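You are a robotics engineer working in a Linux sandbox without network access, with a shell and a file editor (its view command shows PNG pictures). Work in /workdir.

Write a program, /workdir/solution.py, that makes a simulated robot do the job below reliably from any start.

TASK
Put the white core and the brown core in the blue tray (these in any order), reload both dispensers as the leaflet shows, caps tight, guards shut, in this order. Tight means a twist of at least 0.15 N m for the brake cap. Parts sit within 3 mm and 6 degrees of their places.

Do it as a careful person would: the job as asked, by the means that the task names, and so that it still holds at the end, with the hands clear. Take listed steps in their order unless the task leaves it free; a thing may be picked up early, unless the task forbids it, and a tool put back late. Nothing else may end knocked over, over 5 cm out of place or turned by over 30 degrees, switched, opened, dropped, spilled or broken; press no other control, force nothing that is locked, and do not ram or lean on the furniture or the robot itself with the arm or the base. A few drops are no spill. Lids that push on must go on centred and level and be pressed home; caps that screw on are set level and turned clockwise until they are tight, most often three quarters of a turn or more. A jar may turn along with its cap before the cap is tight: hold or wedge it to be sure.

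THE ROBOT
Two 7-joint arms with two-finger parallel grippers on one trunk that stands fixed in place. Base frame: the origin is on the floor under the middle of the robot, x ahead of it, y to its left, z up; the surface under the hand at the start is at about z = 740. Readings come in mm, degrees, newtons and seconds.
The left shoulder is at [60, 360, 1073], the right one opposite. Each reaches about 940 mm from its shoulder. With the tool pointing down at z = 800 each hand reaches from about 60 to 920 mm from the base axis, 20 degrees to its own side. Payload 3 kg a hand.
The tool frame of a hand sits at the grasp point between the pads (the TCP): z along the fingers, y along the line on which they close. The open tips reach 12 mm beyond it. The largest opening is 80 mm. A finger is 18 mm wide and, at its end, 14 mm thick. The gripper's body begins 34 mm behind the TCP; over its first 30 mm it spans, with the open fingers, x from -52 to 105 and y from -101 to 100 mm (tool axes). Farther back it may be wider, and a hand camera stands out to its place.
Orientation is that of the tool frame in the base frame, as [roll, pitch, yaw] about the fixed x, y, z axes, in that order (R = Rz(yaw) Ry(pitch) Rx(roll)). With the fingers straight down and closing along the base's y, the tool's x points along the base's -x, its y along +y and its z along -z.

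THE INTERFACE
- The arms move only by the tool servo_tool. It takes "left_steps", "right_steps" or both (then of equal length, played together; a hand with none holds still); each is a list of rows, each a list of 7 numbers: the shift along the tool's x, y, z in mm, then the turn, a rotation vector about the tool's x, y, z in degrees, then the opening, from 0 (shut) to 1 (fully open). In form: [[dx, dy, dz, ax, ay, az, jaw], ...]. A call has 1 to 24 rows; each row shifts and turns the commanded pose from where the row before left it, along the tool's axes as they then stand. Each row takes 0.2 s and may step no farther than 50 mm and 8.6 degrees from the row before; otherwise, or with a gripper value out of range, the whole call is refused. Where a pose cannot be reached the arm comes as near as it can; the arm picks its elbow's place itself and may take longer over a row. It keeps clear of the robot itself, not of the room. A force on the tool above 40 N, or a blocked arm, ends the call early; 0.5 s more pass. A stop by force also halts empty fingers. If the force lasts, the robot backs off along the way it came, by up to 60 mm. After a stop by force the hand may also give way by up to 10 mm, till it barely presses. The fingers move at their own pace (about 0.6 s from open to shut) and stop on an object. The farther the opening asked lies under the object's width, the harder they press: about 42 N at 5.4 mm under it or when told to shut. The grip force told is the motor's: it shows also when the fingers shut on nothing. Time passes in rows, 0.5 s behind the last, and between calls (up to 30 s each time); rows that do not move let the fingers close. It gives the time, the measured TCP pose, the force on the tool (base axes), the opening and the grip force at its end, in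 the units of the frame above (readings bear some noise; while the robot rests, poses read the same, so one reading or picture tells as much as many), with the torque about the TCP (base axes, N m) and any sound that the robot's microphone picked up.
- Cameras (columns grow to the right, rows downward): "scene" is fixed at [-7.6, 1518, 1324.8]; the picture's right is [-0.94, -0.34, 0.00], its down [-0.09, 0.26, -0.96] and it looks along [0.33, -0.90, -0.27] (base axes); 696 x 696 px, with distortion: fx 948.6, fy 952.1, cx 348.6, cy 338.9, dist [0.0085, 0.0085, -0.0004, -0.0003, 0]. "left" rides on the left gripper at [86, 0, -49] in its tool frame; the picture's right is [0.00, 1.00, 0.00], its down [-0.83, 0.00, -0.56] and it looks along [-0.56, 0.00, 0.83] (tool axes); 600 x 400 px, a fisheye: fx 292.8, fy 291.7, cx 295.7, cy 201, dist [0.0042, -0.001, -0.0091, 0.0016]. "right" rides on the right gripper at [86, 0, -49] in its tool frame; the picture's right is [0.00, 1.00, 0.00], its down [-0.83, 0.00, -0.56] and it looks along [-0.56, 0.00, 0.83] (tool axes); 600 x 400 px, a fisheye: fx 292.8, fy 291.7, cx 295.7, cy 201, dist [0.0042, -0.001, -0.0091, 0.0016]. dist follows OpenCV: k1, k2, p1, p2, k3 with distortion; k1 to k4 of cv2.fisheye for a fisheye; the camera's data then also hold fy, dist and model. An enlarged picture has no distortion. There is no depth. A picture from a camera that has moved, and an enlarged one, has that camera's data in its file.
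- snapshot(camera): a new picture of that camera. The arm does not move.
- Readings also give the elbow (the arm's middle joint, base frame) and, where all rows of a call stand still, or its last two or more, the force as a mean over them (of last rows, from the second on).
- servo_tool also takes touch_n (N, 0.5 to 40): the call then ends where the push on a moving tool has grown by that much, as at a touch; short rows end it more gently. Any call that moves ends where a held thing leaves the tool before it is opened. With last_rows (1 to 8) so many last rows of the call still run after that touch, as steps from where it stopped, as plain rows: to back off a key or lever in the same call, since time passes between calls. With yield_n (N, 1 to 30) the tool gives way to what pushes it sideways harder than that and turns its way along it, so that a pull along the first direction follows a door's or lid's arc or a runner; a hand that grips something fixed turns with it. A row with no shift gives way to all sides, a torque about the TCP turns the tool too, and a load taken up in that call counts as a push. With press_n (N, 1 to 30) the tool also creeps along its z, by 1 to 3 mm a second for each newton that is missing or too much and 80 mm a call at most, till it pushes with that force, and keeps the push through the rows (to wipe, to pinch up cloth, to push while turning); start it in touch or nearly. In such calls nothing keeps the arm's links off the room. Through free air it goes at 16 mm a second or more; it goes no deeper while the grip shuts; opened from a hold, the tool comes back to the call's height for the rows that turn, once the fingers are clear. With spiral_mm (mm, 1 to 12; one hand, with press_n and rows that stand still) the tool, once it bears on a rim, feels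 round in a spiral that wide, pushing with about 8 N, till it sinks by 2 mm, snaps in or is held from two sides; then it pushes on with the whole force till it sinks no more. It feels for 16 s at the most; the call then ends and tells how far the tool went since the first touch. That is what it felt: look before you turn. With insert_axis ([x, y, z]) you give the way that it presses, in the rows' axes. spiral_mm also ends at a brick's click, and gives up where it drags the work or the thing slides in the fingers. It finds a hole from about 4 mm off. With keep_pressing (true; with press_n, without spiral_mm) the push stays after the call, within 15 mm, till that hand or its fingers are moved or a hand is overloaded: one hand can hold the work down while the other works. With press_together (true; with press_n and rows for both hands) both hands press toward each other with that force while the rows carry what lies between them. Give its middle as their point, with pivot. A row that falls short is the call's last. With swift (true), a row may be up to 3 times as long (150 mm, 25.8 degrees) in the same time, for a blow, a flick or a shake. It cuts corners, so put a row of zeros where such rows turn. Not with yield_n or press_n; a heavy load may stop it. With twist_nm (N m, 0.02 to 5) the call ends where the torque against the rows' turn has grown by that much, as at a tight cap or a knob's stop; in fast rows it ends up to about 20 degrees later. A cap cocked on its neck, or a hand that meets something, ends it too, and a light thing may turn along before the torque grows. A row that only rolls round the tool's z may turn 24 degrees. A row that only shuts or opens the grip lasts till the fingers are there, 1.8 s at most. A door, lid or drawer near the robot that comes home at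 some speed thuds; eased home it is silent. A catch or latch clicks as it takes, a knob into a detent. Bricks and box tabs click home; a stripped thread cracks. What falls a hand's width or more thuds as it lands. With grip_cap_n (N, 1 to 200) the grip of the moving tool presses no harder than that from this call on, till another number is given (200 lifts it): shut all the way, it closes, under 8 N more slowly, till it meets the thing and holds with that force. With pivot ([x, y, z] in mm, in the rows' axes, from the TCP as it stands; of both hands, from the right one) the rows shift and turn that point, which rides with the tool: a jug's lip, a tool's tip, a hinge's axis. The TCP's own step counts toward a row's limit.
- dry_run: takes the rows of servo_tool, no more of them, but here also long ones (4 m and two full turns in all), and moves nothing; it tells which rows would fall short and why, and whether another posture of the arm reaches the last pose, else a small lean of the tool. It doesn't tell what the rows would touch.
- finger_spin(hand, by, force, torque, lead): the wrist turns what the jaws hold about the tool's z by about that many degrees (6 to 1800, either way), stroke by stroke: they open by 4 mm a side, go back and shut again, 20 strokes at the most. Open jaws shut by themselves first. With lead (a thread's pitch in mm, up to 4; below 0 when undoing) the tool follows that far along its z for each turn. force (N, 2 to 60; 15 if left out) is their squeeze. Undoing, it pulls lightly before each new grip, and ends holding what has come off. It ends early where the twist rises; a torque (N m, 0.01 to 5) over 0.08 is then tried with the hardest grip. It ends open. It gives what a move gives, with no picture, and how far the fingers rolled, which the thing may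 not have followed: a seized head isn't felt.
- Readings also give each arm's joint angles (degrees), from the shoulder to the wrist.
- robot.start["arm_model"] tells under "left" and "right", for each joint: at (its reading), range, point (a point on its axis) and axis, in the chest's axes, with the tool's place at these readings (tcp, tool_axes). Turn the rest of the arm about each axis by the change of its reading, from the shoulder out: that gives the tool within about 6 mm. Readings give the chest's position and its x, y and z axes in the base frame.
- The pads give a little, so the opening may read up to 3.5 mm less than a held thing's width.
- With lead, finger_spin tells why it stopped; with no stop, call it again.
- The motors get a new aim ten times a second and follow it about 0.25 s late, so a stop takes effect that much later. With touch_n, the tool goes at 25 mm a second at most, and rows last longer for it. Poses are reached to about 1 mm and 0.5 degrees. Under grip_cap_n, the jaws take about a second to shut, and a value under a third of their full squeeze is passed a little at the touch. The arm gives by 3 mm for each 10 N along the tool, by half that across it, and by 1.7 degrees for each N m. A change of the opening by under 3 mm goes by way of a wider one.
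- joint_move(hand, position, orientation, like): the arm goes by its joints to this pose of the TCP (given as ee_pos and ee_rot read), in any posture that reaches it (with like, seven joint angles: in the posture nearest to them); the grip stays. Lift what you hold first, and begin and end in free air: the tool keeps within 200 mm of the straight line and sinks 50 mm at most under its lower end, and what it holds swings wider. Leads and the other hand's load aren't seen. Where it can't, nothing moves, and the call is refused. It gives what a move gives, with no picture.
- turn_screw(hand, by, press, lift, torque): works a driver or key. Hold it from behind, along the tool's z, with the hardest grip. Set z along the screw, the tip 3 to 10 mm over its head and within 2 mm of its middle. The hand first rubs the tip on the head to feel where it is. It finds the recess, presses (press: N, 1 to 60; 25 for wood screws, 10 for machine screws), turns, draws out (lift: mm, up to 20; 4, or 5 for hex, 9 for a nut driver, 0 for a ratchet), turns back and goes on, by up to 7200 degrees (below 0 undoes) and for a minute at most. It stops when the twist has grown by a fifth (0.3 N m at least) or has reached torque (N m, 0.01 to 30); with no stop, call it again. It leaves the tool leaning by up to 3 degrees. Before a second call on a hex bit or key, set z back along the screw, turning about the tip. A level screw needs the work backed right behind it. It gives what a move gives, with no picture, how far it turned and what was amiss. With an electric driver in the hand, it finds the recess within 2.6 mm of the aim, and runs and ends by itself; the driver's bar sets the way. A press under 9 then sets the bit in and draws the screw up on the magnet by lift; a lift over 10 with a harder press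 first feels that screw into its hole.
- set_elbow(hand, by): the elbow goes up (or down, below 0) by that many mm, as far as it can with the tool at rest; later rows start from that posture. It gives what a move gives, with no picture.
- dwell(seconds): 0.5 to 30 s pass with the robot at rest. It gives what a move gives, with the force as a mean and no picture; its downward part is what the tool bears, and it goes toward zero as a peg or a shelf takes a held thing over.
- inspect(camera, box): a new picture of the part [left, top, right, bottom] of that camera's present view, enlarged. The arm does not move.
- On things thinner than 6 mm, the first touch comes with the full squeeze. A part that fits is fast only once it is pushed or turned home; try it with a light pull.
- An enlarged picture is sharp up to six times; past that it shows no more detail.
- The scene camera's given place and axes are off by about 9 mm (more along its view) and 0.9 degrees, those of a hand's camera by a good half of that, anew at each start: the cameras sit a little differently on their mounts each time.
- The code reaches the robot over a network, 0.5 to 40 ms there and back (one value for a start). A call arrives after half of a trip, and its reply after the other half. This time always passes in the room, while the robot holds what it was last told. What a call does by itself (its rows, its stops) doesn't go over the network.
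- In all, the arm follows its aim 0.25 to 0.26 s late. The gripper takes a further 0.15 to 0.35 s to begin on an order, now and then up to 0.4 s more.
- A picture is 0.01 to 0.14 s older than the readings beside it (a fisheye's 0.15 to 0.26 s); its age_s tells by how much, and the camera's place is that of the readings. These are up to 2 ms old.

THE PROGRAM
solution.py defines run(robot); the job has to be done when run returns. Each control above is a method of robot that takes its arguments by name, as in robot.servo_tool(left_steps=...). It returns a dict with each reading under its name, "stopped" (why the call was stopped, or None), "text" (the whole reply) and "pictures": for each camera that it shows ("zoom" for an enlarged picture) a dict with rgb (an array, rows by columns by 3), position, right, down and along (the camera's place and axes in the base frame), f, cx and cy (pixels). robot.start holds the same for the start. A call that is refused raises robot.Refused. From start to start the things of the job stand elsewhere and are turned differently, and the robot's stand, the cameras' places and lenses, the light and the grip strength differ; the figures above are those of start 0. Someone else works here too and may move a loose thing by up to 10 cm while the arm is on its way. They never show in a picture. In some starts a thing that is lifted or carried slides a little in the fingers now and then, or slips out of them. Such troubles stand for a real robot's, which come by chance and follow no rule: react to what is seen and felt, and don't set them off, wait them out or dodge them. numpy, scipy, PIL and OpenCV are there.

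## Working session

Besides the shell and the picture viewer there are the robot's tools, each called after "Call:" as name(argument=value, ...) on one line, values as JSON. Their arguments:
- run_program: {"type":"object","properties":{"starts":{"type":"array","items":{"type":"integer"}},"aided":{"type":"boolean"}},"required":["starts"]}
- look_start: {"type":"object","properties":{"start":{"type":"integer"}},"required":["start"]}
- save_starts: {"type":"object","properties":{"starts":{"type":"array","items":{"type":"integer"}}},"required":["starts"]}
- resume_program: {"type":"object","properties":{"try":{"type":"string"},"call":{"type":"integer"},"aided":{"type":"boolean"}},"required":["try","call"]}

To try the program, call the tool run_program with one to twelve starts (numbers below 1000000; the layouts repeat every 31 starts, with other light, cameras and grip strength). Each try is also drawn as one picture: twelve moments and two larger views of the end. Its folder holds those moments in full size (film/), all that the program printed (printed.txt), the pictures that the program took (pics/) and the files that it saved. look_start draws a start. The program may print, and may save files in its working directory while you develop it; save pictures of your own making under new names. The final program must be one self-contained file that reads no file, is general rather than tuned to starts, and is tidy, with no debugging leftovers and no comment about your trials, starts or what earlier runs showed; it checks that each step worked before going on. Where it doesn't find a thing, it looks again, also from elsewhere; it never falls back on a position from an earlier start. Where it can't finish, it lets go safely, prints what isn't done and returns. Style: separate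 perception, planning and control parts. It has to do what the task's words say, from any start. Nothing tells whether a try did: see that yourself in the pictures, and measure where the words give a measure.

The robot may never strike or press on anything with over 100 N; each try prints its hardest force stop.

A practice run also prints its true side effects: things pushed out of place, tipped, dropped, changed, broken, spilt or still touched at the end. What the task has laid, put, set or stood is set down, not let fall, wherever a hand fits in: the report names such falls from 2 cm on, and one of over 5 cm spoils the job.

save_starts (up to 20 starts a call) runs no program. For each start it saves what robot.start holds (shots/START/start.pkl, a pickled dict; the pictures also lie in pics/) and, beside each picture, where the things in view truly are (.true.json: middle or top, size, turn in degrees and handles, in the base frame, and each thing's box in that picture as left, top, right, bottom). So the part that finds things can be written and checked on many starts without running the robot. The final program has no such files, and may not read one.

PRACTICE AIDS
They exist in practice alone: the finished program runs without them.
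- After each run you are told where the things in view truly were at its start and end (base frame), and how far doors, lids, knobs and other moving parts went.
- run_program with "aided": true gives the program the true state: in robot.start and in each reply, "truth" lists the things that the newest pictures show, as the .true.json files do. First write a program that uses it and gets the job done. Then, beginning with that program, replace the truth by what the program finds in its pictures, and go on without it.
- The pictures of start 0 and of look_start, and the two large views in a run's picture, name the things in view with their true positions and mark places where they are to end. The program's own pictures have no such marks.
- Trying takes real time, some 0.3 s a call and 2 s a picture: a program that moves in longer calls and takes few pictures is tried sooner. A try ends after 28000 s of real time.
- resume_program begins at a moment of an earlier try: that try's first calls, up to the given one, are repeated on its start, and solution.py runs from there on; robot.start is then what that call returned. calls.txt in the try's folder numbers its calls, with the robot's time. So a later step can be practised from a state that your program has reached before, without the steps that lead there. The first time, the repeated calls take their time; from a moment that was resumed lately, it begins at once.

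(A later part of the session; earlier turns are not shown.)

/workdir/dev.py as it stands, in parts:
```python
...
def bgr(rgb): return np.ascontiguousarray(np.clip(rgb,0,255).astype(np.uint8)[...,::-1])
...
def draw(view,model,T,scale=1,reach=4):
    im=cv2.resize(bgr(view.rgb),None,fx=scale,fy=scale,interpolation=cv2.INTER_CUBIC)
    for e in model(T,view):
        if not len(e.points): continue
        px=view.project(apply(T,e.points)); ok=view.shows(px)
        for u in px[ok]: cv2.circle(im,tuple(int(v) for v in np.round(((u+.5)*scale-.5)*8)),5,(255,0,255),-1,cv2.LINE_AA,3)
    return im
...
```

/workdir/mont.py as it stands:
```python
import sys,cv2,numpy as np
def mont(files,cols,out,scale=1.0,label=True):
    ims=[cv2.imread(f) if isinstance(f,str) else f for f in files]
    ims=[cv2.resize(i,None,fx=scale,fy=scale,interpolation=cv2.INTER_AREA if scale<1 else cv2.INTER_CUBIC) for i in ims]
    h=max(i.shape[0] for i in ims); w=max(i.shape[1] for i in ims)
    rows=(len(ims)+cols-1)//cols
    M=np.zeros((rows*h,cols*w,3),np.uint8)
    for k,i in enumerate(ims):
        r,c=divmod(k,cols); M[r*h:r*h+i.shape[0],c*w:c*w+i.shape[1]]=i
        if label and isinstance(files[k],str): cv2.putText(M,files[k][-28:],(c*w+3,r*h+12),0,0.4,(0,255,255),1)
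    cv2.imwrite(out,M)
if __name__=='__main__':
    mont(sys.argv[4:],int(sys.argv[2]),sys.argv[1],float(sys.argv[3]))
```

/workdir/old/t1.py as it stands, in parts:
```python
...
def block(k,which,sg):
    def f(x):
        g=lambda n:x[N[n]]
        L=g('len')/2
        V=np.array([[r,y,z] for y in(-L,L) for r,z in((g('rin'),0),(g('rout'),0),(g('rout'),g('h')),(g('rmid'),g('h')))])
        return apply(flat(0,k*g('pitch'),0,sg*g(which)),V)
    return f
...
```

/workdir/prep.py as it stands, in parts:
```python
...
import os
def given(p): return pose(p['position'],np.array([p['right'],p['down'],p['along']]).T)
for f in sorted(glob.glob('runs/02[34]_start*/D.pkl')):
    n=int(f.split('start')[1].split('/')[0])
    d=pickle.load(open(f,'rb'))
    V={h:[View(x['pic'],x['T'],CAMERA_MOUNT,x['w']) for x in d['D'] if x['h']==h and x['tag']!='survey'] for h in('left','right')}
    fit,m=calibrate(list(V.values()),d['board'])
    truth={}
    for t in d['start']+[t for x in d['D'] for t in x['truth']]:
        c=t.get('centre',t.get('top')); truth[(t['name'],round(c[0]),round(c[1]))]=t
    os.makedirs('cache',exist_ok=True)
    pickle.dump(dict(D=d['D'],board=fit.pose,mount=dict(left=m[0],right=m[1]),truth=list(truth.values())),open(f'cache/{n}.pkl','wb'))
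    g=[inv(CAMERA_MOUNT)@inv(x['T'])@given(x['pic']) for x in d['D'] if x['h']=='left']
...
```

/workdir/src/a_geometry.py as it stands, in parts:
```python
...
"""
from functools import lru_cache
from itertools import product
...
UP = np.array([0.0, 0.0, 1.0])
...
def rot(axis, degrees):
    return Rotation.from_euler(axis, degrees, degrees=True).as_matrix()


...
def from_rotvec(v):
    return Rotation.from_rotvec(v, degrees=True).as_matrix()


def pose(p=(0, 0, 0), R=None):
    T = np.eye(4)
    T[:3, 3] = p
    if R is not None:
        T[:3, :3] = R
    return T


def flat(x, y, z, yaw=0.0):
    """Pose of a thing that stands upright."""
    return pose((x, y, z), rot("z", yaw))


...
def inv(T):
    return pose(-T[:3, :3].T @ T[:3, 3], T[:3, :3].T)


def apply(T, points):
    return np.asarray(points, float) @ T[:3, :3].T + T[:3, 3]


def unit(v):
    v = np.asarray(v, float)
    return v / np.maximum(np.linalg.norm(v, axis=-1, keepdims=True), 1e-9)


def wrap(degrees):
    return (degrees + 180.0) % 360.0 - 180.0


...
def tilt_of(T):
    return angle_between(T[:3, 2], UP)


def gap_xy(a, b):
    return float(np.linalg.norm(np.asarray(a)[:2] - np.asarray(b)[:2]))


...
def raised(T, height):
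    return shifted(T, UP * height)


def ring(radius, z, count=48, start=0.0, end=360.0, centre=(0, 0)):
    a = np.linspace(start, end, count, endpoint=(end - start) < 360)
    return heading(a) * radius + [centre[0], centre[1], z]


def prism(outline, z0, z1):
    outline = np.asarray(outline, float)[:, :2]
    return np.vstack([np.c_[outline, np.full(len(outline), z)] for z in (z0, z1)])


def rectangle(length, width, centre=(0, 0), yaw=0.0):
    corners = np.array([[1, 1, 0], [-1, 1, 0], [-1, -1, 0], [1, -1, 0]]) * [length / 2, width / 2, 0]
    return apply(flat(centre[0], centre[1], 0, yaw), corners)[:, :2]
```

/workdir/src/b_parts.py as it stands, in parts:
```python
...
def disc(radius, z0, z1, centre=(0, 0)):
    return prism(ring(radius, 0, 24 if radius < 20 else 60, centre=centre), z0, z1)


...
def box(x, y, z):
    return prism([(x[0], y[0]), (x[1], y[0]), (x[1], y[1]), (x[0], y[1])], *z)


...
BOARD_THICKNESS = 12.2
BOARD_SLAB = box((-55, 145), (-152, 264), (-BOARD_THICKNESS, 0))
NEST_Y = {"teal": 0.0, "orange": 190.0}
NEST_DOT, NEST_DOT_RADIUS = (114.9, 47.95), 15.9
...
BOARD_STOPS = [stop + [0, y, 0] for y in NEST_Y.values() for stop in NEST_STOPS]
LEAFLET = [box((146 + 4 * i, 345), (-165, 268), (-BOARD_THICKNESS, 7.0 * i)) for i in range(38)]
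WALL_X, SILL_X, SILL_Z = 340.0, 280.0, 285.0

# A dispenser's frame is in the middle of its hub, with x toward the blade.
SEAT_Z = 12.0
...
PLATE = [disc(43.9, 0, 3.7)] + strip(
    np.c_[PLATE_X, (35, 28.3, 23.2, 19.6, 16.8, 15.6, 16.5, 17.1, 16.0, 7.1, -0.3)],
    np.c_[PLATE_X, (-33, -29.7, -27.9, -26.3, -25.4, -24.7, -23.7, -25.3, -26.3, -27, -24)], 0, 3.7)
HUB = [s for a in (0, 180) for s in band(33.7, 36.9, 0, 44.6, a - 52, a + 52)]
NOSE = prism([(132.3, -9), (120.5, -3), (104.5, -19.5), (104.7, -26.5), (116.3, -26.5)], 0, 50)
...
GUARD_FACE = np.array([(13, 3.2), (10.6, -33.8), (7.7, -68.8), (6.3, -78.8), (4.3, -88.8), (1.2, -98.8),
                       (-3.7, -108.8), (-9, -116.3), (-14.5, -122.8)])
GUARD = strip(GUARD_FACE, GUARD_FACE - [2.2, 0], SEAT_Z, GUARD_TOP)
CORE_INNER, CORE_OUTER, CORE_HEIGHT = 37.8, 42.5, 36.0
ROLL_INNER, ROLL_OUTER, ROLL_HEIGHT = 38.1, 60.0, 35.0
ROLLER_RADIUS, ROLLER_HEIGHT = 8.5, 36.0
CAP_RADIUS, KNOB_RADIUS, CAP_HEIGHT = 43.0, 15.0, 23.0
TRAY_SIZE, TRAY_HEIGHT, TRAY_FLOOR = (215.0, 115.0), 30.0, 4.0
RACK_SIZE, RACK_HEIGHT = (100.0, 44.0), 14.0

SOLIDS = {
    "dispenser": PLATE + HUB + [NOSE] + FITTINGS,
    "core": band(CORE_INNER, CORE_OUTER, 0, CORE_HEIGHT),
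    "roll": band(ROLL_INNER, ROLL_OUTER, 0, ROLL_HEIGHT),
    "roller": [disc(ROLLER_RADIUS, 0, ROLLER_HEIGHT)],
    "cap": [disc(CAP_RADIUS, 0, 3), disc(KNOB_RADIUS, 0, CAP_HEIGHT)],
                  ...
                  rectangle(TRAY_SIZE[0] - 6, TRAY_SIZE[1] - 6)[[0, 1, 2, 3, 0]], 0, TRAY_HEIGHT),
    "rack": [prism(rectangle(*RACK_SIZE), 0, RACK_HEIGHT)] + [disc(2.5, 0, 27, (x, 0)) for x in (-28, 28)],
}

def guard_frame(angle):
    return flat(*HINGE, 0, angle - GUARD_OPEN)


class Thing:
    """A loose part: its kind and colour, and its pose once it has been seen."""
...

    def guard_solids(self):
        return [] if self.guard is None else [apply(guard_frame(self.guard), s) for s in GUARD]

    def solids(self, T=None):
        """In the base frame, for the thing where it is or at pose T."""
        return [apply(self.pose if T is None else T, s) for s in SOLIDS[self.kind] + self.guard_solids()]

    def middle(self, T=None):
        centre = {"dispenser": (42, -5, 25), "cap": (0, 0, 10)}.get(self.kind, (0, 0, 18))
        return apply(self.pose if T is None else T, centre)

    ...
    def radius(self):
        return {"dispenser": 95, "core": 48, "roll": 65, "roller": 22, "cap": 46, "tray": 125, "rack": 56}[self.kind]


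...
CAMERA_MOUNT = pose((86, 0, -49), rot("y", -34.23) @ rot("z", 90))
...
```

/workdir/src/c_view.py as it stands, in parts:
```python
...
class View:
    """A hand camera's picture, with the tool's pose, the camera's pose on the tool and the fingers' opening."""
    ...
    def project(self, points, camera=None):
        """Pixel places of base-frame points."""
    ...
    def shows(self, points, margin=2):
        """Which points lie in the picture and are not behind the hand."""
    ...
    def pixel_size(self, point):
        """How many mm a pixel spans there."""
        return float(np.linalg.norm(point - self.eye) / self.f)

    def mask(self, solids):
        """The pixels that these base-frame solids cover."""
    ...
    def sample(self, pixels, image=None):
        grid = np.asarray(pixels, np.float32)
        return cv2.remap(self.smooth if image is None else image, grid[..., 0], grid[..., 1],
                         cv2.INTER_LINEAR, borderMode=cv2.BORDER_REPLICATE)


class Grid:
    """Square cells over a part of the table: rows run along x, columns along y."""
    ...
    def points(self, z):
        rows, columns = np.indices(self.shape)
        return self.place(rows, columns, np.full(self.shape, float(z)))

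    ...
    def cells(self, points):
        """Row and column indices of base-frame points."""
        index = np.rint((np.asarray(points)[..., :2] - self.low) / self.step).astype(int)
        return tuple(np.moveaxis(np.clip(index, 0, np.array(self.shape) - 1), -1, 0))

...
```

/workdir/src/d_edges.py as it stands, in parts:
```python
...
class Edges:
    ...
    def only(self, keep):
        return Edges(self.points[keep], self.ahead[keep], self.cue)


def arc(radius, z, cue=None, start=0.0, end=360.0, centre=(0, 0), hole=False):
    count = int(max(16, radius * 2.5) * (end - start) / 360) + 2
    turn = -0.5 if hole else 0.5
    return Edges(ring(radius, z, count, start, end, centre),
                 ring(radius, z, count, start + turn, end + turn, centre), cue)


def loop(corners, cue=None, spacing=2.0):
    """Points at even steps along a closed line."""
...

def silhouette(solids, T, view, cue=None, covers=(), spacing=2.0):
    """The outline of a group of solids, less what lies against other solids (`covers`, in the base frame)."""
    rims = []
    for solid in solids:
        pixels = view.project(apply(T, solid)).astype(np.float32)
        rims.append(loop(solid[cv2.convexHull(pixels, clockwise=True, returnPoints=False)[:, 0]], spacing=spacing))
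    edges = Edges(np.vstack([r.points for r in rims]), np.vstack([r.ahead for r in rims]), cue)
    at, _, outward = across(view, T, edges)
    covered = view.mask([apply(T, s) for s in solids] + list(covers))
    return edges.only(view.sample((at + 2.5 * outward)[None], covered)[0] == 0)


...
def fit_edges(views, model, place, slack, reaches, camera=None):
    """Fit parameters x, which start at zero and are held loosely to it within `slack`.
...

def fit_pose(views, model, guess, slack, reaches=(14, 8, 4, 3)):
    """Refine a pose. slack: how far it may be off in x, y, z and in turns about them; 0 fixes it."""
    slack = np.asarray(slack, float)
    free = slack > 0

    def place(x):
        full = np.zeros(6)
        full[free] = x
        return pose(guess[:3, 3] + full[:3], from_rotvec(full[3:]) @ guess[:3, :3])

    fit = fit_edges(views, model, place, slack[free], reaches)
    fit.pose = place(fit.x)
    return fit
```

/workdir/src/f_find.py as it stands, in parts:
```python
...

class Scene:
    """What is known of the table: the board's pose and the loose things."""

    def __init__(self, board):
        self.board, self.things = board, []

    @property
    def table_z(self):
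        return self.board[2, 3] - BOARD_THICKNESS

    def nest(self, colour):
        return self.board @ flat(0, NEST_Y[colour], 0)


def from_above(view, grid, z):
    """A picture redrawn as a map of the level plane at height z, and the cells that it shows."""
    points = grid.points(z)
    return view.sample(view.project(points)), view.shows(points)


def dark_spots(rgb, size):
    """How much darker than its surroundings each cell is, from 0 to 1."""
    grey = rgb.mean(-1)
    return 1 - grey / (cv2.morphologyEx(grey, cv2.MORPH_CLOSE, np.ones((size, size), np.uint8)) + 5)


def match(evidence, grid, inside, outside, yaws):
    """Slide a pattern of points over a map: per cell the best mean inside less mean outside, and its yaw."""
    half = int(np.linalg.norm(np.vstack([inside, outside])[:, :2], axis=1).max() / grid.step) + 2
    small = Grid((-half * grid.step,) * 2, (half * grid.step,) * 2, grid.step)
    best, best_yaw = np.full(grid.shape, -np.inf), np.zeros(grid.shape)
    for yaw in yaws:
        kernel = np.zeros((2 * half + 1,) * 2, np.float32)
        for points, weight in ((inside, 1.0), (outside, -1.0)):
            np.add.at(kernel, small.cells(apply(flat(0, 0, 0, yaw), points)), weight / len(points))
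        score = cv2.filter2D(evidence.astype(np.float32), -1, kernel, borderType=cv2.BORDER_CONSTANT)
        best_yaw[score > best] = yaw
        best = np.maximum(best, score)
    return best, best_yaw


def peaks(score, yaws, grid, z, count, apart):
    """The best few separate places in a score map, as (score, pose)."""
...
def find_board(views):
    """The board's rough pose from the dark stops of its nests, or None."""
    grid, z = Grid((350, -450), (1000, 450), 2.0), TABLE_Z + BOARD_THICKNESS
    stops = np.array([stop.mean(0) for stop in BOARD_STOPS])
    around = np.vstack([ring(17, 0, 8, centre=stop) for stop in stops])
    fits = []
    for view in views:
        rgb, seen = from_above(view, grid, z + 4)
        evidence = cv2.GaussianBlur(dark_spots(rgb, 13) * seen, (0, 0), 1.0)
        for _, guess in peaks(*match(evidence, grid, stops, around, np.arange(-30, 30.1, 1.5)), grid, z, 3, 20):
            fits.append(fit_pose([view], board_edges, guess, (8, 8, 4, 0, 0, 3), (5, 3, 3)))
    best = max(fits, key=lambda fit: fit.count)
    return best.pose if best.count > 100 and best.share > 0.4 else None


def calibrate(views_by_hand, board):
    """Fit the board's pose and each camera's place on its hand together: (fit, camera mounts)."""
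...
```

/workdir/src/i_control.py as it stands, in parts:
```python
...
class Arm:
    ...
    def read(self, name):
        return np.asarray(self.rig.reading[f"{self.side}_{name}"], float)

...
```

```bash
cd /workdir; python - <<'E'
import re
s=open('dev.py').read()
s=s.replace("px=view.project(apply(T,e.points)); ok=view.shows(px)","px=view.project(apply(T,e.points)); ok=view.shows(apply(T,e.points))")
s+='''
def given(p): return pose(p['position'],np.array([p['right'],p['down'],p['along']]).T)
def load(n):
    d=pickle.load(open(f'/workdir/cache/{n}.pkl','rb'))
    views=[View(x['pic'],x['T'],d['mount'][x['h']],x['w']) for x in d['D']]
    return Scene(d['board']),views,d['truth']
ALL=sorted(int(f.split('/')[-1][:-4]) for f in glob.glob('/workdir/cache/*.pkl'))
'''
open('dev.py','w').write(s)
E
cat > t3.py <<'E'
from dev import *
for n in (0,1,3,9):
    d=pickle.load(open(f'cache/{n}.pkl','rb'))
    for mode in (0,1):
        V={h:[View(x['pic'],x['T'] if mode==0 else given(x['pic'])@inv(CAMERA_MOUNT),CAMERA_MOUNT,x['w']) for x in d['D'] if x['h']==h and x['tag']!='survey'] for h in('left','right')}
        fit,m=calibrate(list(V.values()),d['board'])
        print(n,mode,round(fit.share,3),fit.pose[:3,3])
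ims=[]
for n in ALL:
    sc,views,truth=load(n)
    g=Grid(sc.board[:2,3]+(-300,-560),sc.board[:2,3]+(340,660),2.5)
    acc=0;W=0
    for v in views:
        rgb,seen=from_above(v,g,760); P=g.points(760); dv=v.eye-P; r=np.linalg.norm(dv,axis=-1)
        w=seen*(dv[...,2]/r)**12/r**2; acc=acc+rgb*w[...,None]; W=W+w
    im=bgr(acc/(W[...,None]+1e-20))[::-1,::-1].copy(); cv2.putText(im,str(n),(5,20),0,.7,(0,255,255),2); ims.append(im)
mont(ims,4,'v/s.png')
E
python t3.py
```

```text
0 0 0.998 [ 642.69 -134.8   752.35]
0 1 0.864 [ 642.79 -134.46  752.37]
1 0 0.97 [692.98  15.2  751.99]
1 1 0.896 [693.29  15.55 752.09]
3 0 0.924 [743.22 -84.8  751.94]
3 1 0.744 [743.23 -84.66 749.52]
9 0 0.937 [693.54 -84.55 751.43]
9 1 0.783 [694.12 -85.48 752.46]
```

View /workdir/v/s.png

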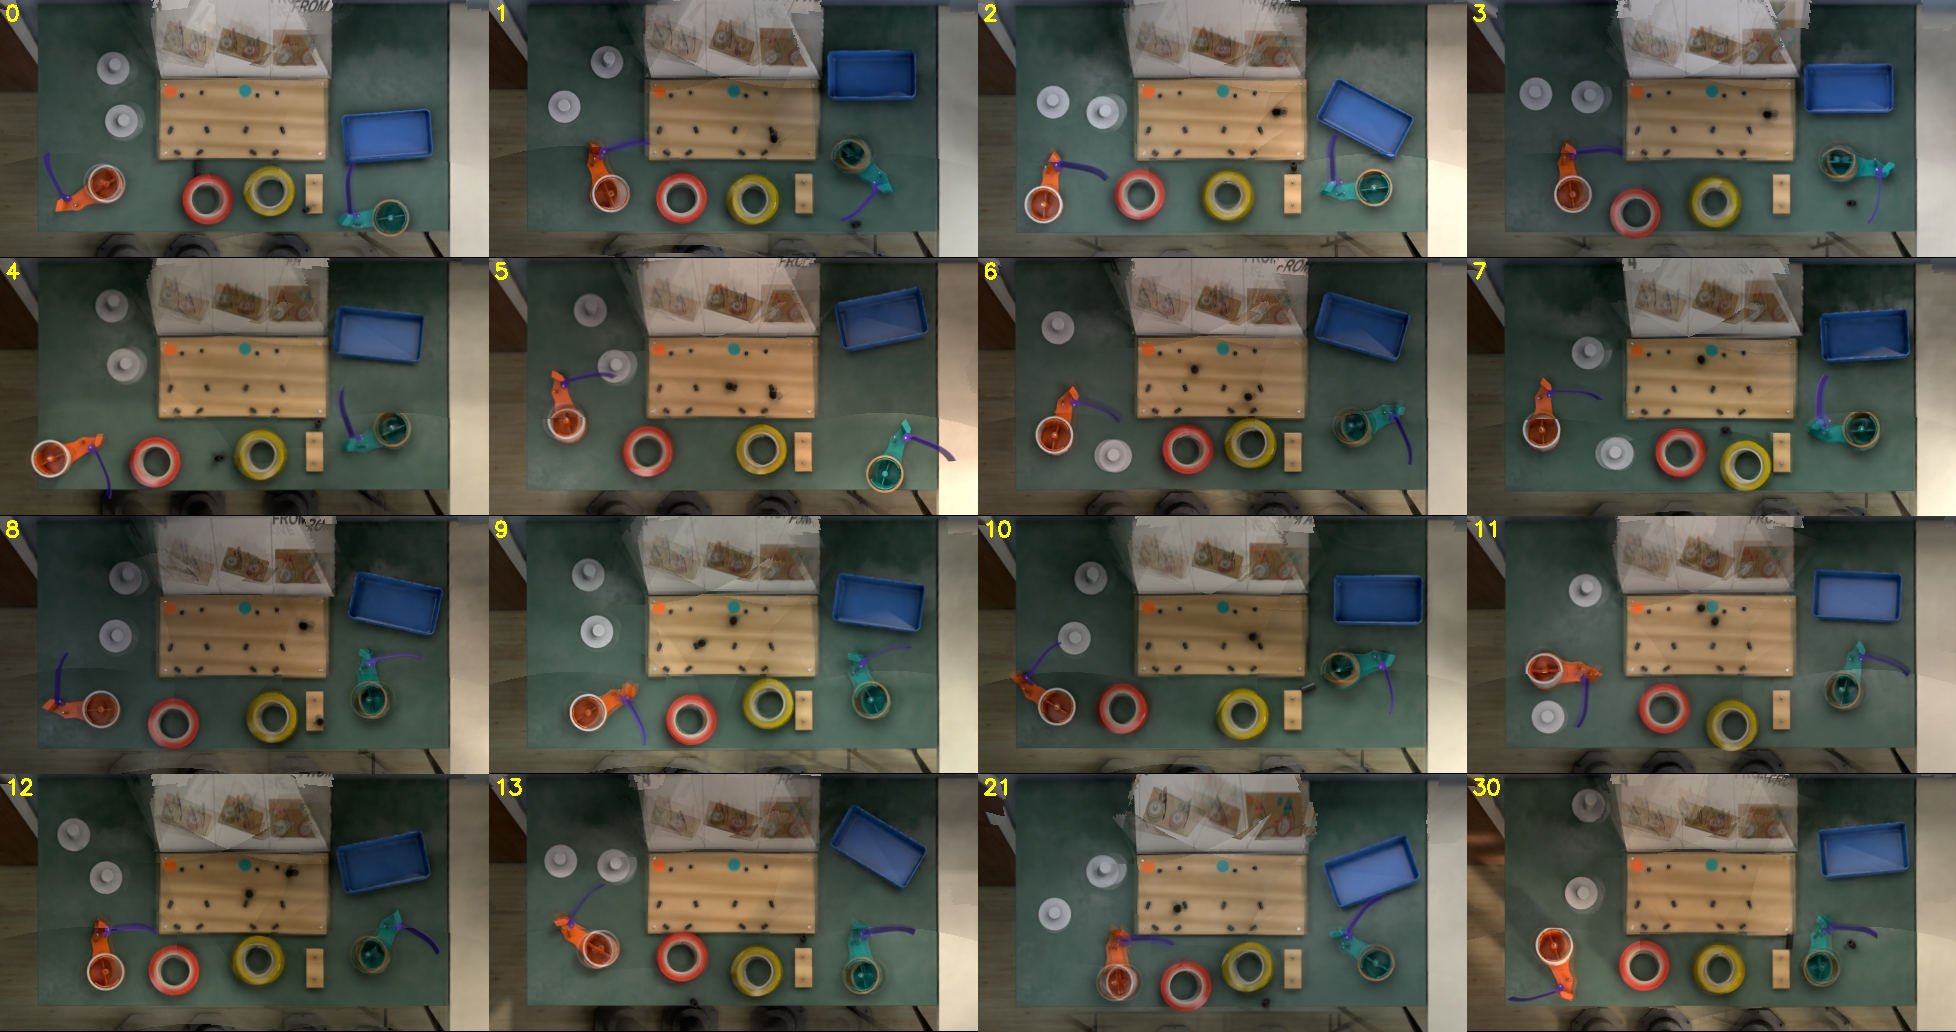

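```bash
cd /workdir; cat >> dev.py <<'E'
def true_poses(truth,table=740.0):
    """name -> list of poses in my frames"""
    out={}; by={}
    for t in truth: by.setdefault(t['name'],[]).append(t)
    for c,core in (('orange','white'),('teal','brown')):
        if c+' hand dispenser' in by and core+' core' in by:
            d=by[c+' hand dispenser'][0]; k=by[core+' core'][0]
            out[c+' dispenser']=[flat(*k['centre'][:2],d['foot_top_z'][0],d['yaw']+90+7)]
        if core+' core' in by: k=by[core+' core'][0]; out[core+' core']=[flat(*k['centre'][:2],k['foot_top_z'][0])]
    for c in('red','yellow'): out[c+' roll']=[flat(*k['centre'][:2],k['foot_top_z'][0]) for k in by.get(c+' refill roll',[])]
    out['grey cap']=[flat(*k['centre'][:2],k['foot_top_z'][0]) for k in by.get('brake cap',[])]
    out['blue tray']=[flat(*k['top'][:2],740,k['yaw']) for k in by.get('scrap tray',[])]
    out['black roller']=[pose(np.array(k['centre'])-UP*18) for k in by.get('pressure roller',[])]
    return out
E
cat > t4.py <<'E'
from dev import *
S={}
for n in ALL:
    sc,views,truth=load(n); P=true_poses(truth)
    pts={}
    for c in('orange','teal'):
        T=P[c+' dispenser'][0]; pts[c]=apply(T,[(x,y,3.7) for x in(55,62,70,76) for y in(-15,-5,5)]); pts[c+'nose']=apply(T,[(118,-14,50),(114,-18,50),(122,-10,50)])
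        pts['purple']=apply(T@guard_frame(70),np.c_[GUARD_FACE[1:7]-[1.1,0],np.full(6,35)])
    for c in('red','yellow'): pts[c]=apply(P[c+' roll'][0],ring(51,35,16))
    for c in('white','brown'): pts[c]=apply(P[c+' core'][0],ring(40.2,36,16))
    pts['cap']=apply(P['grey cap'][0],ring(35,3,12)); pts['blue']=apply(P['blue tray'][0],[(x,y,4) for x in(-60,0,60) for y in(-20,20)])
    pts['roller']=np.array([apply(T,(0,0,18)) for T in P['black roller']])
    pts['wood']=apply(sc.board,[(x,y,0) for x in(0,70) for y in(-110,0,95,190)])
    pts['mat']=apply(sc.board,[(x,y,-12) for x in(-30,200) for y in(-200,300,500)])
    for k,p in pts.items():
        for v in views:
            ok=v.shows(p)&(unit(v.eye-p)[:,2]>.75)
            if ok.any(): S.setdefault(k,[]).append(v.sample(v.project(p[ok])[None])[0])
for k,l in S.items():
    a=np.vstack(l).astype(np.float32); h=cv2.cvtColor(a[None]/255,cv2.COLOR_RGB2HSV)[0]; hue=h[:,0] if k in('blue','purple','teal','tealnose','mat') else wrap(h[:,0])
    q=(3,15,50,85,97)
    print(f'{k:10}',len(a),np.median(a,0).round(),'H',np.percentile(hue,q).round(),'S',np.percentile(h[:,1],q).round(2),'V',np.percentile(h[:,2]*255,q).round())
E
python t4.py
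```

```text
orange     525 [186.  82.  38.] H [-3. 14. 18. 21. 22.] S [0.17 0.62 0.8  0.92 0.99] V [105. 141. 186. 216. 246.]
orangenose 106 [86. 70. 47.] H [ 14.  18.  28. 138. 156.] S [0.09 0.14 0.36 0.94 0.99] V [ 51.  68.  92. 153. 203.]
purple     219 [69. 80. 89.] H [109. 135. 170. 242. 252.] S [0.08 0.12 0.22 0.49 0.62] V [ 59.  74.  93. 120. 142.]
teal       587 [ 40. 111. 105.] H [ 37. 171. 175. 180. 183.] S [0.22 0.4  0.65 0.86 0.99] V [ 62.  88. 113. 134. 151.]
tealnose   121 [52. 85. 79.] H [108. 137. 168. 177. 181.] S [0.1  0.16 0.33 0.87 0.99] V [ 54.  65.  85. 106. 126.]
red        1046 [170.  61.  49.] H [-1.  4.  6.  7.  8.] S [0.3  0.62 0.71 0.76 0.8 ] V [125. 141. 170. 193. 222.]
yellow     1218 [147. 123.  25.] H [42. 45. 48. 50. 51.] S [0.34 0.69 0.82 0.9  0.95] V [113. 125. 147. 170. 189.]
white      575 [197. 185. 175.] H [-106.    3.   26.   38.   64.] S [0.02 0.03 0.08 0.17 0.23] V [139. 163. 197. 223. 239.]
brown      688 [144. 116.  83.] H [28. 30. 32. 34. 39.] S [0.31 0.36 0.42 0.47 0.5 ] V [108. 123. 144. 165. 213.]
cap        297 [129. 128. 126.] H [-161. -145.  -12.   38.  155.] S [0.01 0.02 0.06 0.13 0.15] V [ 77.  99. 133. 167. 184.]
blue       136 [ 59.  86. 131.] H [214. 215. 218. 221. 223.] S [0.29 0.43 0.56 0.72 0.76] V [ 78.  95. 131. 169. 196.]
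roller     184 [21. 17. 12.] H [-124.  -16.   20.   33.   48.] S [0.03 0.07 0.42 0.93 0.99] V [ 1.  6. 21. 36. 52.]
wood       1164 [155. 124.  87.] H [28. 30. 33. 35. 36.] S [0.3  0.37 0.44 0.5  0.55] V [ 99. 122. 155. 183. 206.]
mat        245 [60. 70. 64.] H [ 28. 112. 145. 168. 240.] S [0.09 0.14 0.19 0.3  0.82] V [ 40.  52.  74.  97. 130.]
```

```bash
cd /workdir; sed -i "s/d\['yaw'\]+90+7/d['yaw']+90/" dev.py; python t4.py | egrep "nose|purple"; cat > t5.py <<'E'
from dev import *
ims=[]
for n in (9,5):
    sc,views,truth=load(n); P=true_poses(truth)
    for name,rad in (('orange dispenser',95),('teal dispenser',95),('red roll',75),('grey cap',55),('blue tray',125),('black roller',30)):
        T=P[name][0]; th=Thing(*name.split(),T); p=th.middle()
        ok=[v for v in views if v.shows(ring(rad*.7,p[2],8,centre=p)).all()]
        v=min(ok,key=lambda v:np.linalg.norm(v.eye-p)); u=v.project(p); h=int(rad/v.pixel_size(p))
        ims.append(cv2.resize(cv2.getRectSubPix(bgr(v.rgb),(2*h,2*h),tuple(u)),(320,320),interpolation=cv2.INTER_CUBIC))
sc,views,truth=load(0); g=Grid(sc.board[:2,3]+(-200,-200),sc.board[:2,3]+(-40,-40),.5)
for v in views[1:8:2][:2]:
    rgb,_=from_above(v,g,754); im=bgr(rgb)[:320,:320].copy(); im[::40,::4]=255; im[::4,::40]=255; ims.append(im)
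mont(ims,6,'v/s.png')
E
python t5.py
```

```text
orangenose 103 [233. 103.  43.] H [13. 16. 18. 22. 23.] S [0.59 0.7  0.8  0.89 0.95] V [156. 181. 233. 249. 255.]
purple     221 [ 53.  44. 102.] H [237. 242. 248. 252. 256.] S [0.35 0.46 0.55 0.63 0.67] V [ 46.  71. 103. 126. 142.]
tealnose   117 [ 53. 147. 141.] H [168. 172. 176. 181. 182.] S [0.33 0.41 0.63 0.8  0.87] V [115. 122. 148. 168. 191.]
```

View /workdir/v/s.png

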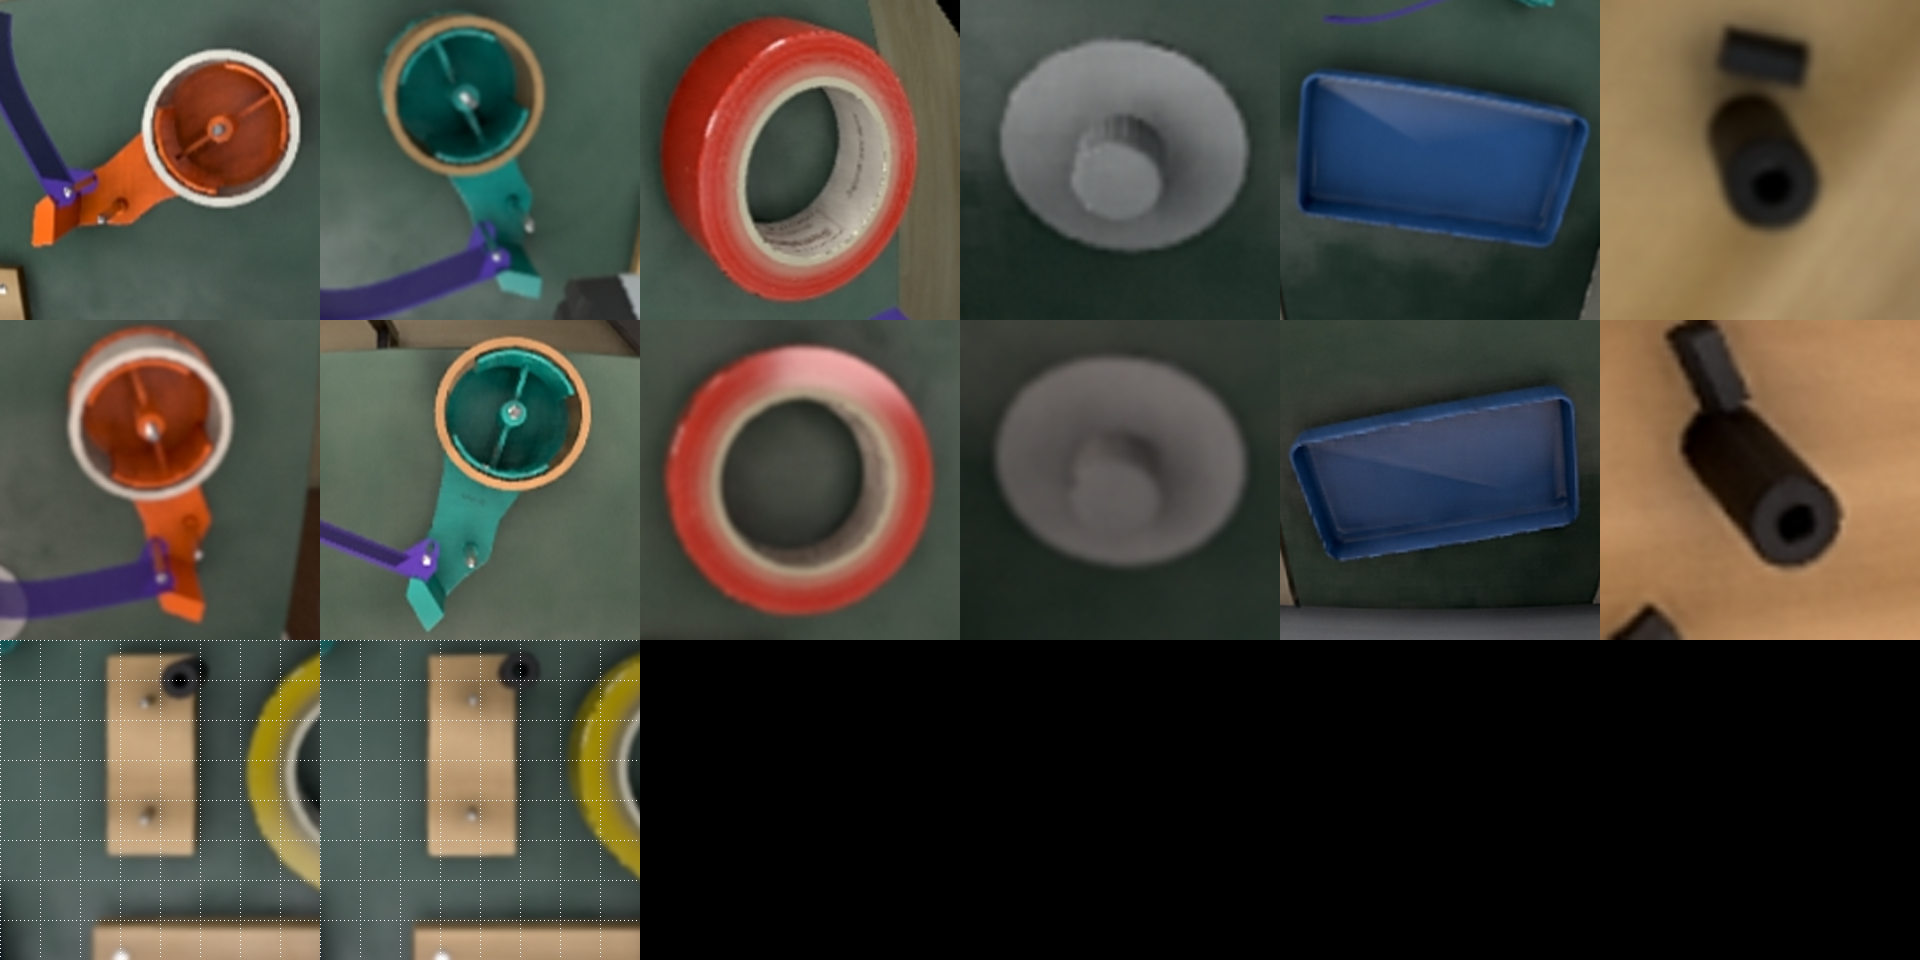

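```bash
cd /workdir; python - <<'E'
s=open('src/b_parts.py').read()
s=s.replace('''WALL_X, SILL_X, SILL_Z = 340.0, 280.0, 285.0
''','''RACK = box((-192, -92), (-146, -102), (-BOARD_THICKNESS, 1.8))
RACK_PINS = [disc(2.5, 0, 15, (x, -124)) for x in (-170, -114)]
TABLE_TOP = box((-243, 340), (-465, 568), (-BOARD_THICKNESS, -BOARD_THICKNESS))
WALL_X, SILL_X, SILL_Z = 340.0, 280.0, 285.0
''')
s=s.replace("RACK_SIZE, RACK_HEIGHT = (100.0, 44.0), 14.0\n","")
s=s.replace('''    "rack": [prism(rectangle(*RACK_SIZE), 0, RACK_HEIGHT)] + [disc(2.5, 0, 27, (x, 0)) for x in (-28, 28)],
''','')
s=s.replace(', "tray": 125, "rack": 56}',', "tray": 125}')
open('src/b_parts.py','w').write(s)

s=open('src/d_edges.py').read()
a=s.index('def fit_pose')
s=s[:a]+'''def fit_pose(views, model, guess, slack, reaches=(14, 8, 4, 3), frame=None):
    """Refine a pose. slack: how far it may be off along and about the axes of `frame`; 0 fixes it."""
    slack = np.asarray(slack, float)
    free = slack > 0
    frame = pose(guess[:3, 3]) if frame is None else frame
    local = inv(frame) @ guess

    def place(x):
        full = np.zeros(6)
        full[free] = x
        return frame @ pose(full[:3], from_rotvec(full[3:])) @ local

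    fit = fit_edges(views, model, place, slack[free], reaches)
    fit.pose = place(fit.x)
    return fit
'''
s=s.replace('''def silhouette(solids, T, view, cue=None, covers=(), spacing=2.0):
    """The outline of a group of solids, less what lies against other solids (`covers`, in the base frame)."""''','''def silhouette(solids, T, view, cue=None, spacing=2.0):
    """The outline of a group of solids."""''')
s=s.replace("view.mask([apply(T, s) for s in solids] + list(covers))","view.mask([apply(T, s) for s in solids])")
open('src/d_edges.py','w').write(s)
E
cat > src/e_looks.py <<'E'


# ======================================================================== perception: how the parts look


def darkness(rgb):
    return -rgb.mean(-1)


def paleness(rgb):
    return rgb.min(-1)


def channels(red, green, blue):
    return lambda rgb: rgb @ np.array([red, green, blue], np.float32)


# What rises at a part's edge, from whatever may lie behind it to the part.
TINT = {"orange": channels(0.7, -0.7, 0), "teal": channels(-0.7, 0.35, 0.35), "purple": channels(0, -0.7, 0.7),
        "blue": channels(-0.7, 0, 0.7), "red": channels(0.7, -0.7, 0), "yellow": channels(0.35, 0.35, -0.7),
        "grey": paleness, "black": darkness}

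# Hue, its spread and the least saturation.
HUES = {"orange": (17, 10, 0.5), "teal": (176, 14, 0.3), "purple": (250, 18, 0.3), "blue": (218, 14, 0.25),
        "red": (5, 9, 0.3), "yellow": (48, 9, 0.45), "brown": (32, 12, 0.25)}


def likeness(rgb, colour):
    """How well pixels show a colour, from 0 to 1."""
    hue, saturation, value = np.moveaxis(cv2.cvtColor(rgb.astype(np.float32), cv2.COLOR_RGB2HSV), -1, 0)
    if colour == "black":
        return np.clip((62 - value) / 40, 0, 1)
    if colour in ("white", "grey"):
        return np.clip((0.3 - saturation) / 0.12, 0, 1) * np.clip((value - 55) / 70, 0, 1)
    middle, spread, least = HUES[colour]
    return np.exp(-(wrap(hue - middle) / spread) ** 2) * np.clip((saturation - least) / 0.15, 0, 1)


def board_edges(T, view):
    dots = [arc(NEST_DOT_RADIUS, 0, TINT[colour], centre=np.add(NEST_DOT, (0, y))) for colour, y in NEST_Y.items()]
    return dots + [silhouette(BOARD_STOPS, T, view, darkness)]


def part_edges(thing, T, view):
    cue = TINT.get(thing.colour)
    if thing.kind == "core":
        return [arc(CORE_OUTER, CORE_HEIGHT), arc(CORE_INNER, CORE_HEIGHT, hole=True)]
    if thing.kind == "roll":
        return [silhouette([disc(ROLL_OUTER, 0, ROLL_HEIGHT)], T, view, cue), arc(ROLL_INNER, ROLL_HEIGHT, hole=True)]
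    if thing.kind == "cap":
        return [silhouette(SOLIDS["cap"], T, view, cue), arc(KNOB_RADIUS, CAP_HEIGHT)]
    if thing.kind == "tray":
        return [silhouette([prism(rectangle(*TRAY_SIZE), 0, TRAY_HEIGHT)], T, view, cue, spacing=4.0)]
    if thing.kind == "roller":
        return [silhouette(SOLIDS["roller"], T, view, cue, spacing=1.0)]
    return [silhouette(PLATE + HUB + [NOSE], T, view, cue)]


def guard_edges(T, view):
    return [silhouette(GUARD, T, view, TINT["purple"])]


def uncovered(model, covers):
    """An edge model less what lies against these base-frame solids."""
    masks = {}

    def visible(T, view):
        if view not in masks:
            masks[view] = cv2.dilate(view.mask(covers), np.ones((5, 5), np.uint8))
        return [edges.only(view.sample(view.project(apply(T, edges.points))[None], masks[view])[0] == 0)
                for edges in model(T, view) if len(edges.points)]

    return visible


def patch(xs, ys, z):
    return np.array([(x, y, z) for x in xs for y in ys], float)


def rings(radii, z, count=24):
    return np.vstack([ring(radius, z, count) for radius in radii])


# Points that show a part's colour from above, points beside it that do not, and the turns that differ.
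PATTERNS = {
    "dispenser": (np.vstack([rings((14, 28), 12, 12), patch(range(52, 81, 7), (-16, -5, 6), 4),
                             patch((95, 102), (-2, 4), 4), patch((115, 119), (-16, -12), 50)]),
                  np.vstack([ring(58, 0, 16, 50, 310), patch(range(60, 121, 12), (-42, 32), 0)]), range(0, 360, 6)),
    "core": (ring(40.2, CORE_HEIGHT), rings((31, 50), CORE_HEIGHT), (0,)),
    "roll": (rings((50, 56), ROLL_HEIGHT), rings((25, 70), ROLL_HEIGHT), (0,)),
    "cap": (rings((24, 37), 3), rings((52,), 3), (0,)),
    "tray": (patch(range(-100, 101, 10), range(-50, 51, 10), 15),
             loop(prism(rectangle(245, 145), 15, 15)[:4], spacing=8).points, range(0, 180, 5)),
    "roller": (np.vstack([ring(3, z, 5) for z in (8, 18, 28)]), rings((20,), 18), (0,)),
}
E
python - <<'E'
s=open('/workdir/src/f_find.py').read()
a=s.index('class Scene'); b=s.index('def from_above')
s=s[:a]+'''class Scene:
    """What is known of the table: the board's pose and the loose things."""

    def __init__(self, board):
        self.board = board
        self.dispensers = [Thing(colour, "dispenser") for colour in NEST_Y]
        self.cores = [Thing(colour, "core") for colour in ("white", "brown")]
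        self.rolls = [Thing(colour, "roll") for colour in ("red", "yellow")]
        self.caps = [Thing("grey", "cap") for _ in NEST_Y]
        self.rollers = [Thing("black", "roller") for _ in NEST_Y]
        self.tray = Thing("blue", "tray")
        self.things = self.dispensers + self.cores + self.rolls + [self.tray] + self.caps + self.rollers

    @property
    def table_z(self):
        return self.board[2, 3] - BOARD_THICKNESS

    def nest(self, colour):
        return self.board @ flat(0, NEST_Y[colour], 0)

    def fixed(self, solids):
        return [apply(self.board, solid) for solid in solids]

    def over(self, block, points, inset=0.0):
        """Which points lie over a block of the bench."""
        local = apply(inv(self.board), points)[..., :2]
        return np.all((local > block.min(0)[:2] + inset) & (local < block.max(0)[:2] - inset), axis=-1)

    def ground(self, points):
        """The height of the table, the board or the rack under these points."""
        rise = np.select([self.over(block, points) for block in (BOARD_SLAB, RACK)],
                         [BOARD_THICKNESS, np.ptp(RACK[:, 2])])
        return self.table_z + rise

    def others(self, thing):
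        return [t for t in self.things if t is not thing and t.pose is not None]

    def covers(self, thing, T):
        """Solids that may hide a thing at this pose: all but those that it stands on or in."""
        hiding = [t for t in self.others(thing) if gap_xy(t.middle(), T[:3, 3]) < t.radius + thing.radius + 80
                  and not (t.middle()[2] < thing.middle(T)[2] + 8 and t.pose[2, 3] < T[2, 3] - 3)]
        return [solid for t in hiding for solid in t.solids()] + thing.guard_solids(T)


'''+s[b:]
s=s.replace('''def from_above(view, grid, z):
    """A picture redrawn as a map of the level plane at height z, and the cells that it shows."""
    points = grid.points(z)
    return view.sample(view.project(points)), view.shows(points)


''','')
s=s.replace('''        rgb, seen = from_above(view, grid, z + 4)
        evidence = cv2.GaussianBlur(dark_spots(rgb, 13) * seen, (0, 0), 1.0)
''','''        evidence = cv2.GaussianBlur(dark_spots(view.sample(view.project(plane)), 13) * view.shows(plane), (0, 0), 1.0)
''').replace("    fits = []\n    for view in views:","    plane, fits = grid.points(z + 4), []\n    for view in views:")
s+='''def best_views(views, thing, T, count=3):
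    """The views that show a thing at this pose nearest and most fully."""
    middle = thing.middle(T)
    around = ring(0.8 * thing.radius, middle[2], 12, centre=middle)
    worth = [view.shows(around).mean() ** 2 / view.pixel_size(middle) for view in views]
    return [views[i] for i in np.argsort(worth)[::-1][:count] if worth[i] > 0]


def colour_share(views, thing, T):
    points = apply(T, PATTERNS[thing.kind][0])
    shown = [likeness(view.sample(view.project(points)[None]), thing.colour)[0][view.shows(points)] for view in views]
    return float(np.mean(np.concatenate(shown))) if sum(map(len, shown)) else 0.0


def fit_thing(scene, thing, views, guess, slack, reaches=(10, 6, 4, 3), frame=None):
    """Fit a thing's pose; the fit's share is 0 if the colour there is not the thing's."""
    if thing.kind not in ("dispenser", "tray") and frame is None:
        frame, slack = pose(thing.middle(guess), guess[:3, :3]), (*slack[:5], 0)
    model = uncovered(partial(part_edges, thing), scene.covers(thing, guess))
    fit = fit_pose(views, model, guess, slack, reaches, frame)
    if fit.count < 25 or colour_share(views, thing, fit.pose) < 0.2:
        fit.share = 0.0
    return fit


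def colour_map(scene, thing, views, grid):
    """Where the pictures show a thing's colour, at the height that it would have there."""
    points = grid.points(0)
    points[..., 2] = scene.ground(points) + min(np.median(PATTERNS[thing.kind][0][:, 2]), 36 if thing.kind != "roller" else 14)
    known = [solid for t in scene.others(thing) for solid in t.solids()] + scene.fixed(BOARD_STOPS + LEAFLET[:1])
    total, weights = np.zeros(grid.shape), np.full(grid.shape, 1e-9)
    for view in views:
        pixels, sight = view.project(points), view.eye - points
        steepness = 2 if thing.kind == "roller" else 8
        weight = view.shows(points) * unit(sight)[..., 2] ** steepness * (300 / np.linalg.norm(sight, axis=-1)) ** 2
        weight *= view.sample(pixels, view.mask(known)) == 0
        total += weight * likeness(view.sample(pixels), thing.colour)
        weights += weight
    on_table = scene.over(TABLE_TOP, points, -45) & ~scene.over(LEAFLET[0], points)
    return total / (weights + 0.02) * on_table


def guesses(scene, thing, views):
    """Rough poses at which a thing may be."""
    corners = apply(scene.board, TABLE_TOP)
    grid = Grid(corners.min(0) - 60, corners.max(0) + 60, 2.0)
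    evidence = colour_map(scene, thing, views, grid)
    if thing.kind == "roller":
        evidence -= cv2.medianBlur(evidence.astype(np.float32), 5) * 0
    found = peaks(*match(evidence, grid, *PATTERNS[thing.kind]), grid, 0, 3, 0.6 * thing.radius + 10)
    upright = [raised(T, scene.ground(T[:3, 3])) for score, T in found if score > max(0.08, found[0][0] / 2)]
    if thing.kind == "core":
        return [raised(d.pose, SEAT_Z) for d in scene.dispensers if d.pose is not None] + upright
    if thing.kind == "roller":
        lying = pose((-ROLLER_HEIGHT / 2, 0, ROLLER_RADIUS), rot("y", 90))
        return upright + [T @ flat(0, 0, 0, yaw) @ lying for T in upright for yaw in range(0, 180, 30)]
    return upright


def find_thing(scene, thing, views):
    """The best fit of a thing anywhere in these views, or None."""
    fits = []
    for guess in guesses(scene, thing, views):
        near = best_views(views, thing, guess)
        if near:
            lying = tilt_of(guess) > 45
            fit = fit_thing(scene, thing, near, guess, (8, 8, 8, 20, 20, 0) if lying else (8, 8, 0, 0, 0, 8))
            fits.append(fit)
    best = max(fits, key=lambda fit: fit.share, default=None)
    return best
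'''
open('/workdir/src/f_find.py','w').write(s)
s=open('/workdir/src/b_parts.py').read()
s=s.replace('''    def guard_solids(self):
        return [] if self.guard is None else [apply(guard_frame(self.guard), s) for s in GUARD]

    def solids(self, T=None):
        """In the base frame, for the thing where it is or at pose T."""
        return [apply(self.pose if T is None else T, s) for s in SOLIDS[self.kind] + self.guard_solids()]
''','''    def guard_solids(self, T):
        return [] if self.guard is None else [apply(T @ guard_frame(self.guard), s) for s in GUARD]

    def solids(self, T=None):
        """In the base frame, for the thing where it is or at pose T."""
        T = self.pose if T is None else T
        return [apply(T, s) for s in SOLIDS[self.kind]] + self.guard_solids(T)
''')
open('/workdir/src/b_parts.py','w').write(s)
E
sed -i 's/from functools import lru_cache/from functools import lru_cache, partial/' src/a_geometry.py
cat > t6.py <<'E'
from dev import *
import time
for n in [int(a) for a in sys.argv[1:]] or ALL:
    sc,views,truth=load(n); P=true_poses(truth); t0=time.time(); out=[]
    for th in sc.things:
        f=find_thing(sc,th,views)
        if f is None: out.append('NONE'); continue
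        th.pose=f.pose
        L=P[f'{th.colour} {th.kind}']
        e=min(np.linalg.norm(th.middle()-th.middle(T)) for T in L) if L else -1
        out.append(f'{th.colour[0]}{th.kind[:4]} {f.share:.2f}/{colour_share(best_views(views,th,f.pose),th,f.pose):.1f} {e:.1f}'+(f' t{tilt_of(f.pose):.0f}' if tilt_of(f.pose)>1 else '')+('!!' if e>2.5 else ''))
    print(n,' | '.join(out),round(time.time()-t0),flush=True)
E
python t6.py 0 1 30
```

```text
0 tdisp 0.60/0.6 0.9 | odisp 0.79/0.8 0.7 | wcore 0.99/1.0 0.6 | bcore 0.95/0.8 0.7 | rroll 0.84/1.0 1.0 | yroll 0.93/0.8 0.4 | btray 0.64/1.0 1.6 | gcap 0.92/0.9 0.6 | gcap 0.89/1.0 0.8 | broll 0.87/0.8 1.5 | broll 0.52/0.5 341.3 t103!! 24
1 tdisp 0.74/0.6 1.2 | odisp 0.85/0.7 0.9 | wcore 0.91/1.0 0.6 | bcore 0.83/0.6 0.8 | rroll 0.94/1.0 1.1 | yroll 0.84/0.8 0.7 | btray 0.58/1.0 1.5 | gcap 0.90/0.9 0.5 | gcap 0.88/0.7 0.7 | broll 1.00/0.9 0.5 | broll 0.97/0.8 0.6 22
30 tdisp 0.61/0.8 1.2 | odisp 0.83/0.8 1.5 | wcore 0.89/0.2 414.8!! | bcore 0.92/0.3 438.5!! | rroll 0.97/0.9 1.2 | yroll 0.97/0.9 1.5 | btray 0.78/1.0 2.4 | gcap 0.85/1.0 1.1 | gcap 0.82/0.6 1.8 | broll 0.87/0.6 94.6 t38!! | broll 0.78/0.8 2.0 t180 23
```

```bash
cd /workdir; cat > t7.py <<'E'
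from dev import *
ims=[]
for n in (0,10,30,13,21,3):
    sc,views,truth=load(n); P=true_poses(truth)
    for th in sc.things:
        if th.kind!='roller':
            L=P[f'{th.colour} {th.kind}']; th.pose=L[1 if th is sc.caps[1] and len(L)>1 else 0]
    corners = apply(sc.board, TABLE_TOP); g = Grid(corners.min(0) - 60, corners.max(0) + 60, 2.0)
    ev=colour_map(sc,sc.rollers[0],views,g); im=bgr(np.dstack([ev]*3)*255)
    for T in P['black roller']:
        r,c=g.cells(T[:3,3]); cv2.circle(im,(int(c),int(r)),18,(0,255,0),1)
    ims.append(im)
mont(ims,3,'v/s.png')
ims=[]
for n,c in ((0,(562,32,748)),(30,(571,-232,754)),(10,None)):
    sc,views,truth=load(n)
    if c is None: c=[t['centre'] for t in truth if t['name']=='pressure roller' and t['tilt']>10][0]
    p=np.array(c,float); ok=sorted([v for v in views if v.shows(p)],key=lambda v:np.linalg.norm(v.eye-p))
    for v in ok[:6]:
        u=v.project(p); h=int(40/v.pixel_size(p))
        ims.append(cv2.resize(cv2.getRectSubPix(bgr(v.rgb),(2*h,2*h),tuple(u)),(288,288),interpolation=cv2.INTER_CUBIC))
mont(ims,6,'v/s2.png'); mont([cv2.imread('v/s.png'),cv2.imread('v/s2.png')],1,'v/s.png')
E
python t7.py
```

```text
(no output)
```

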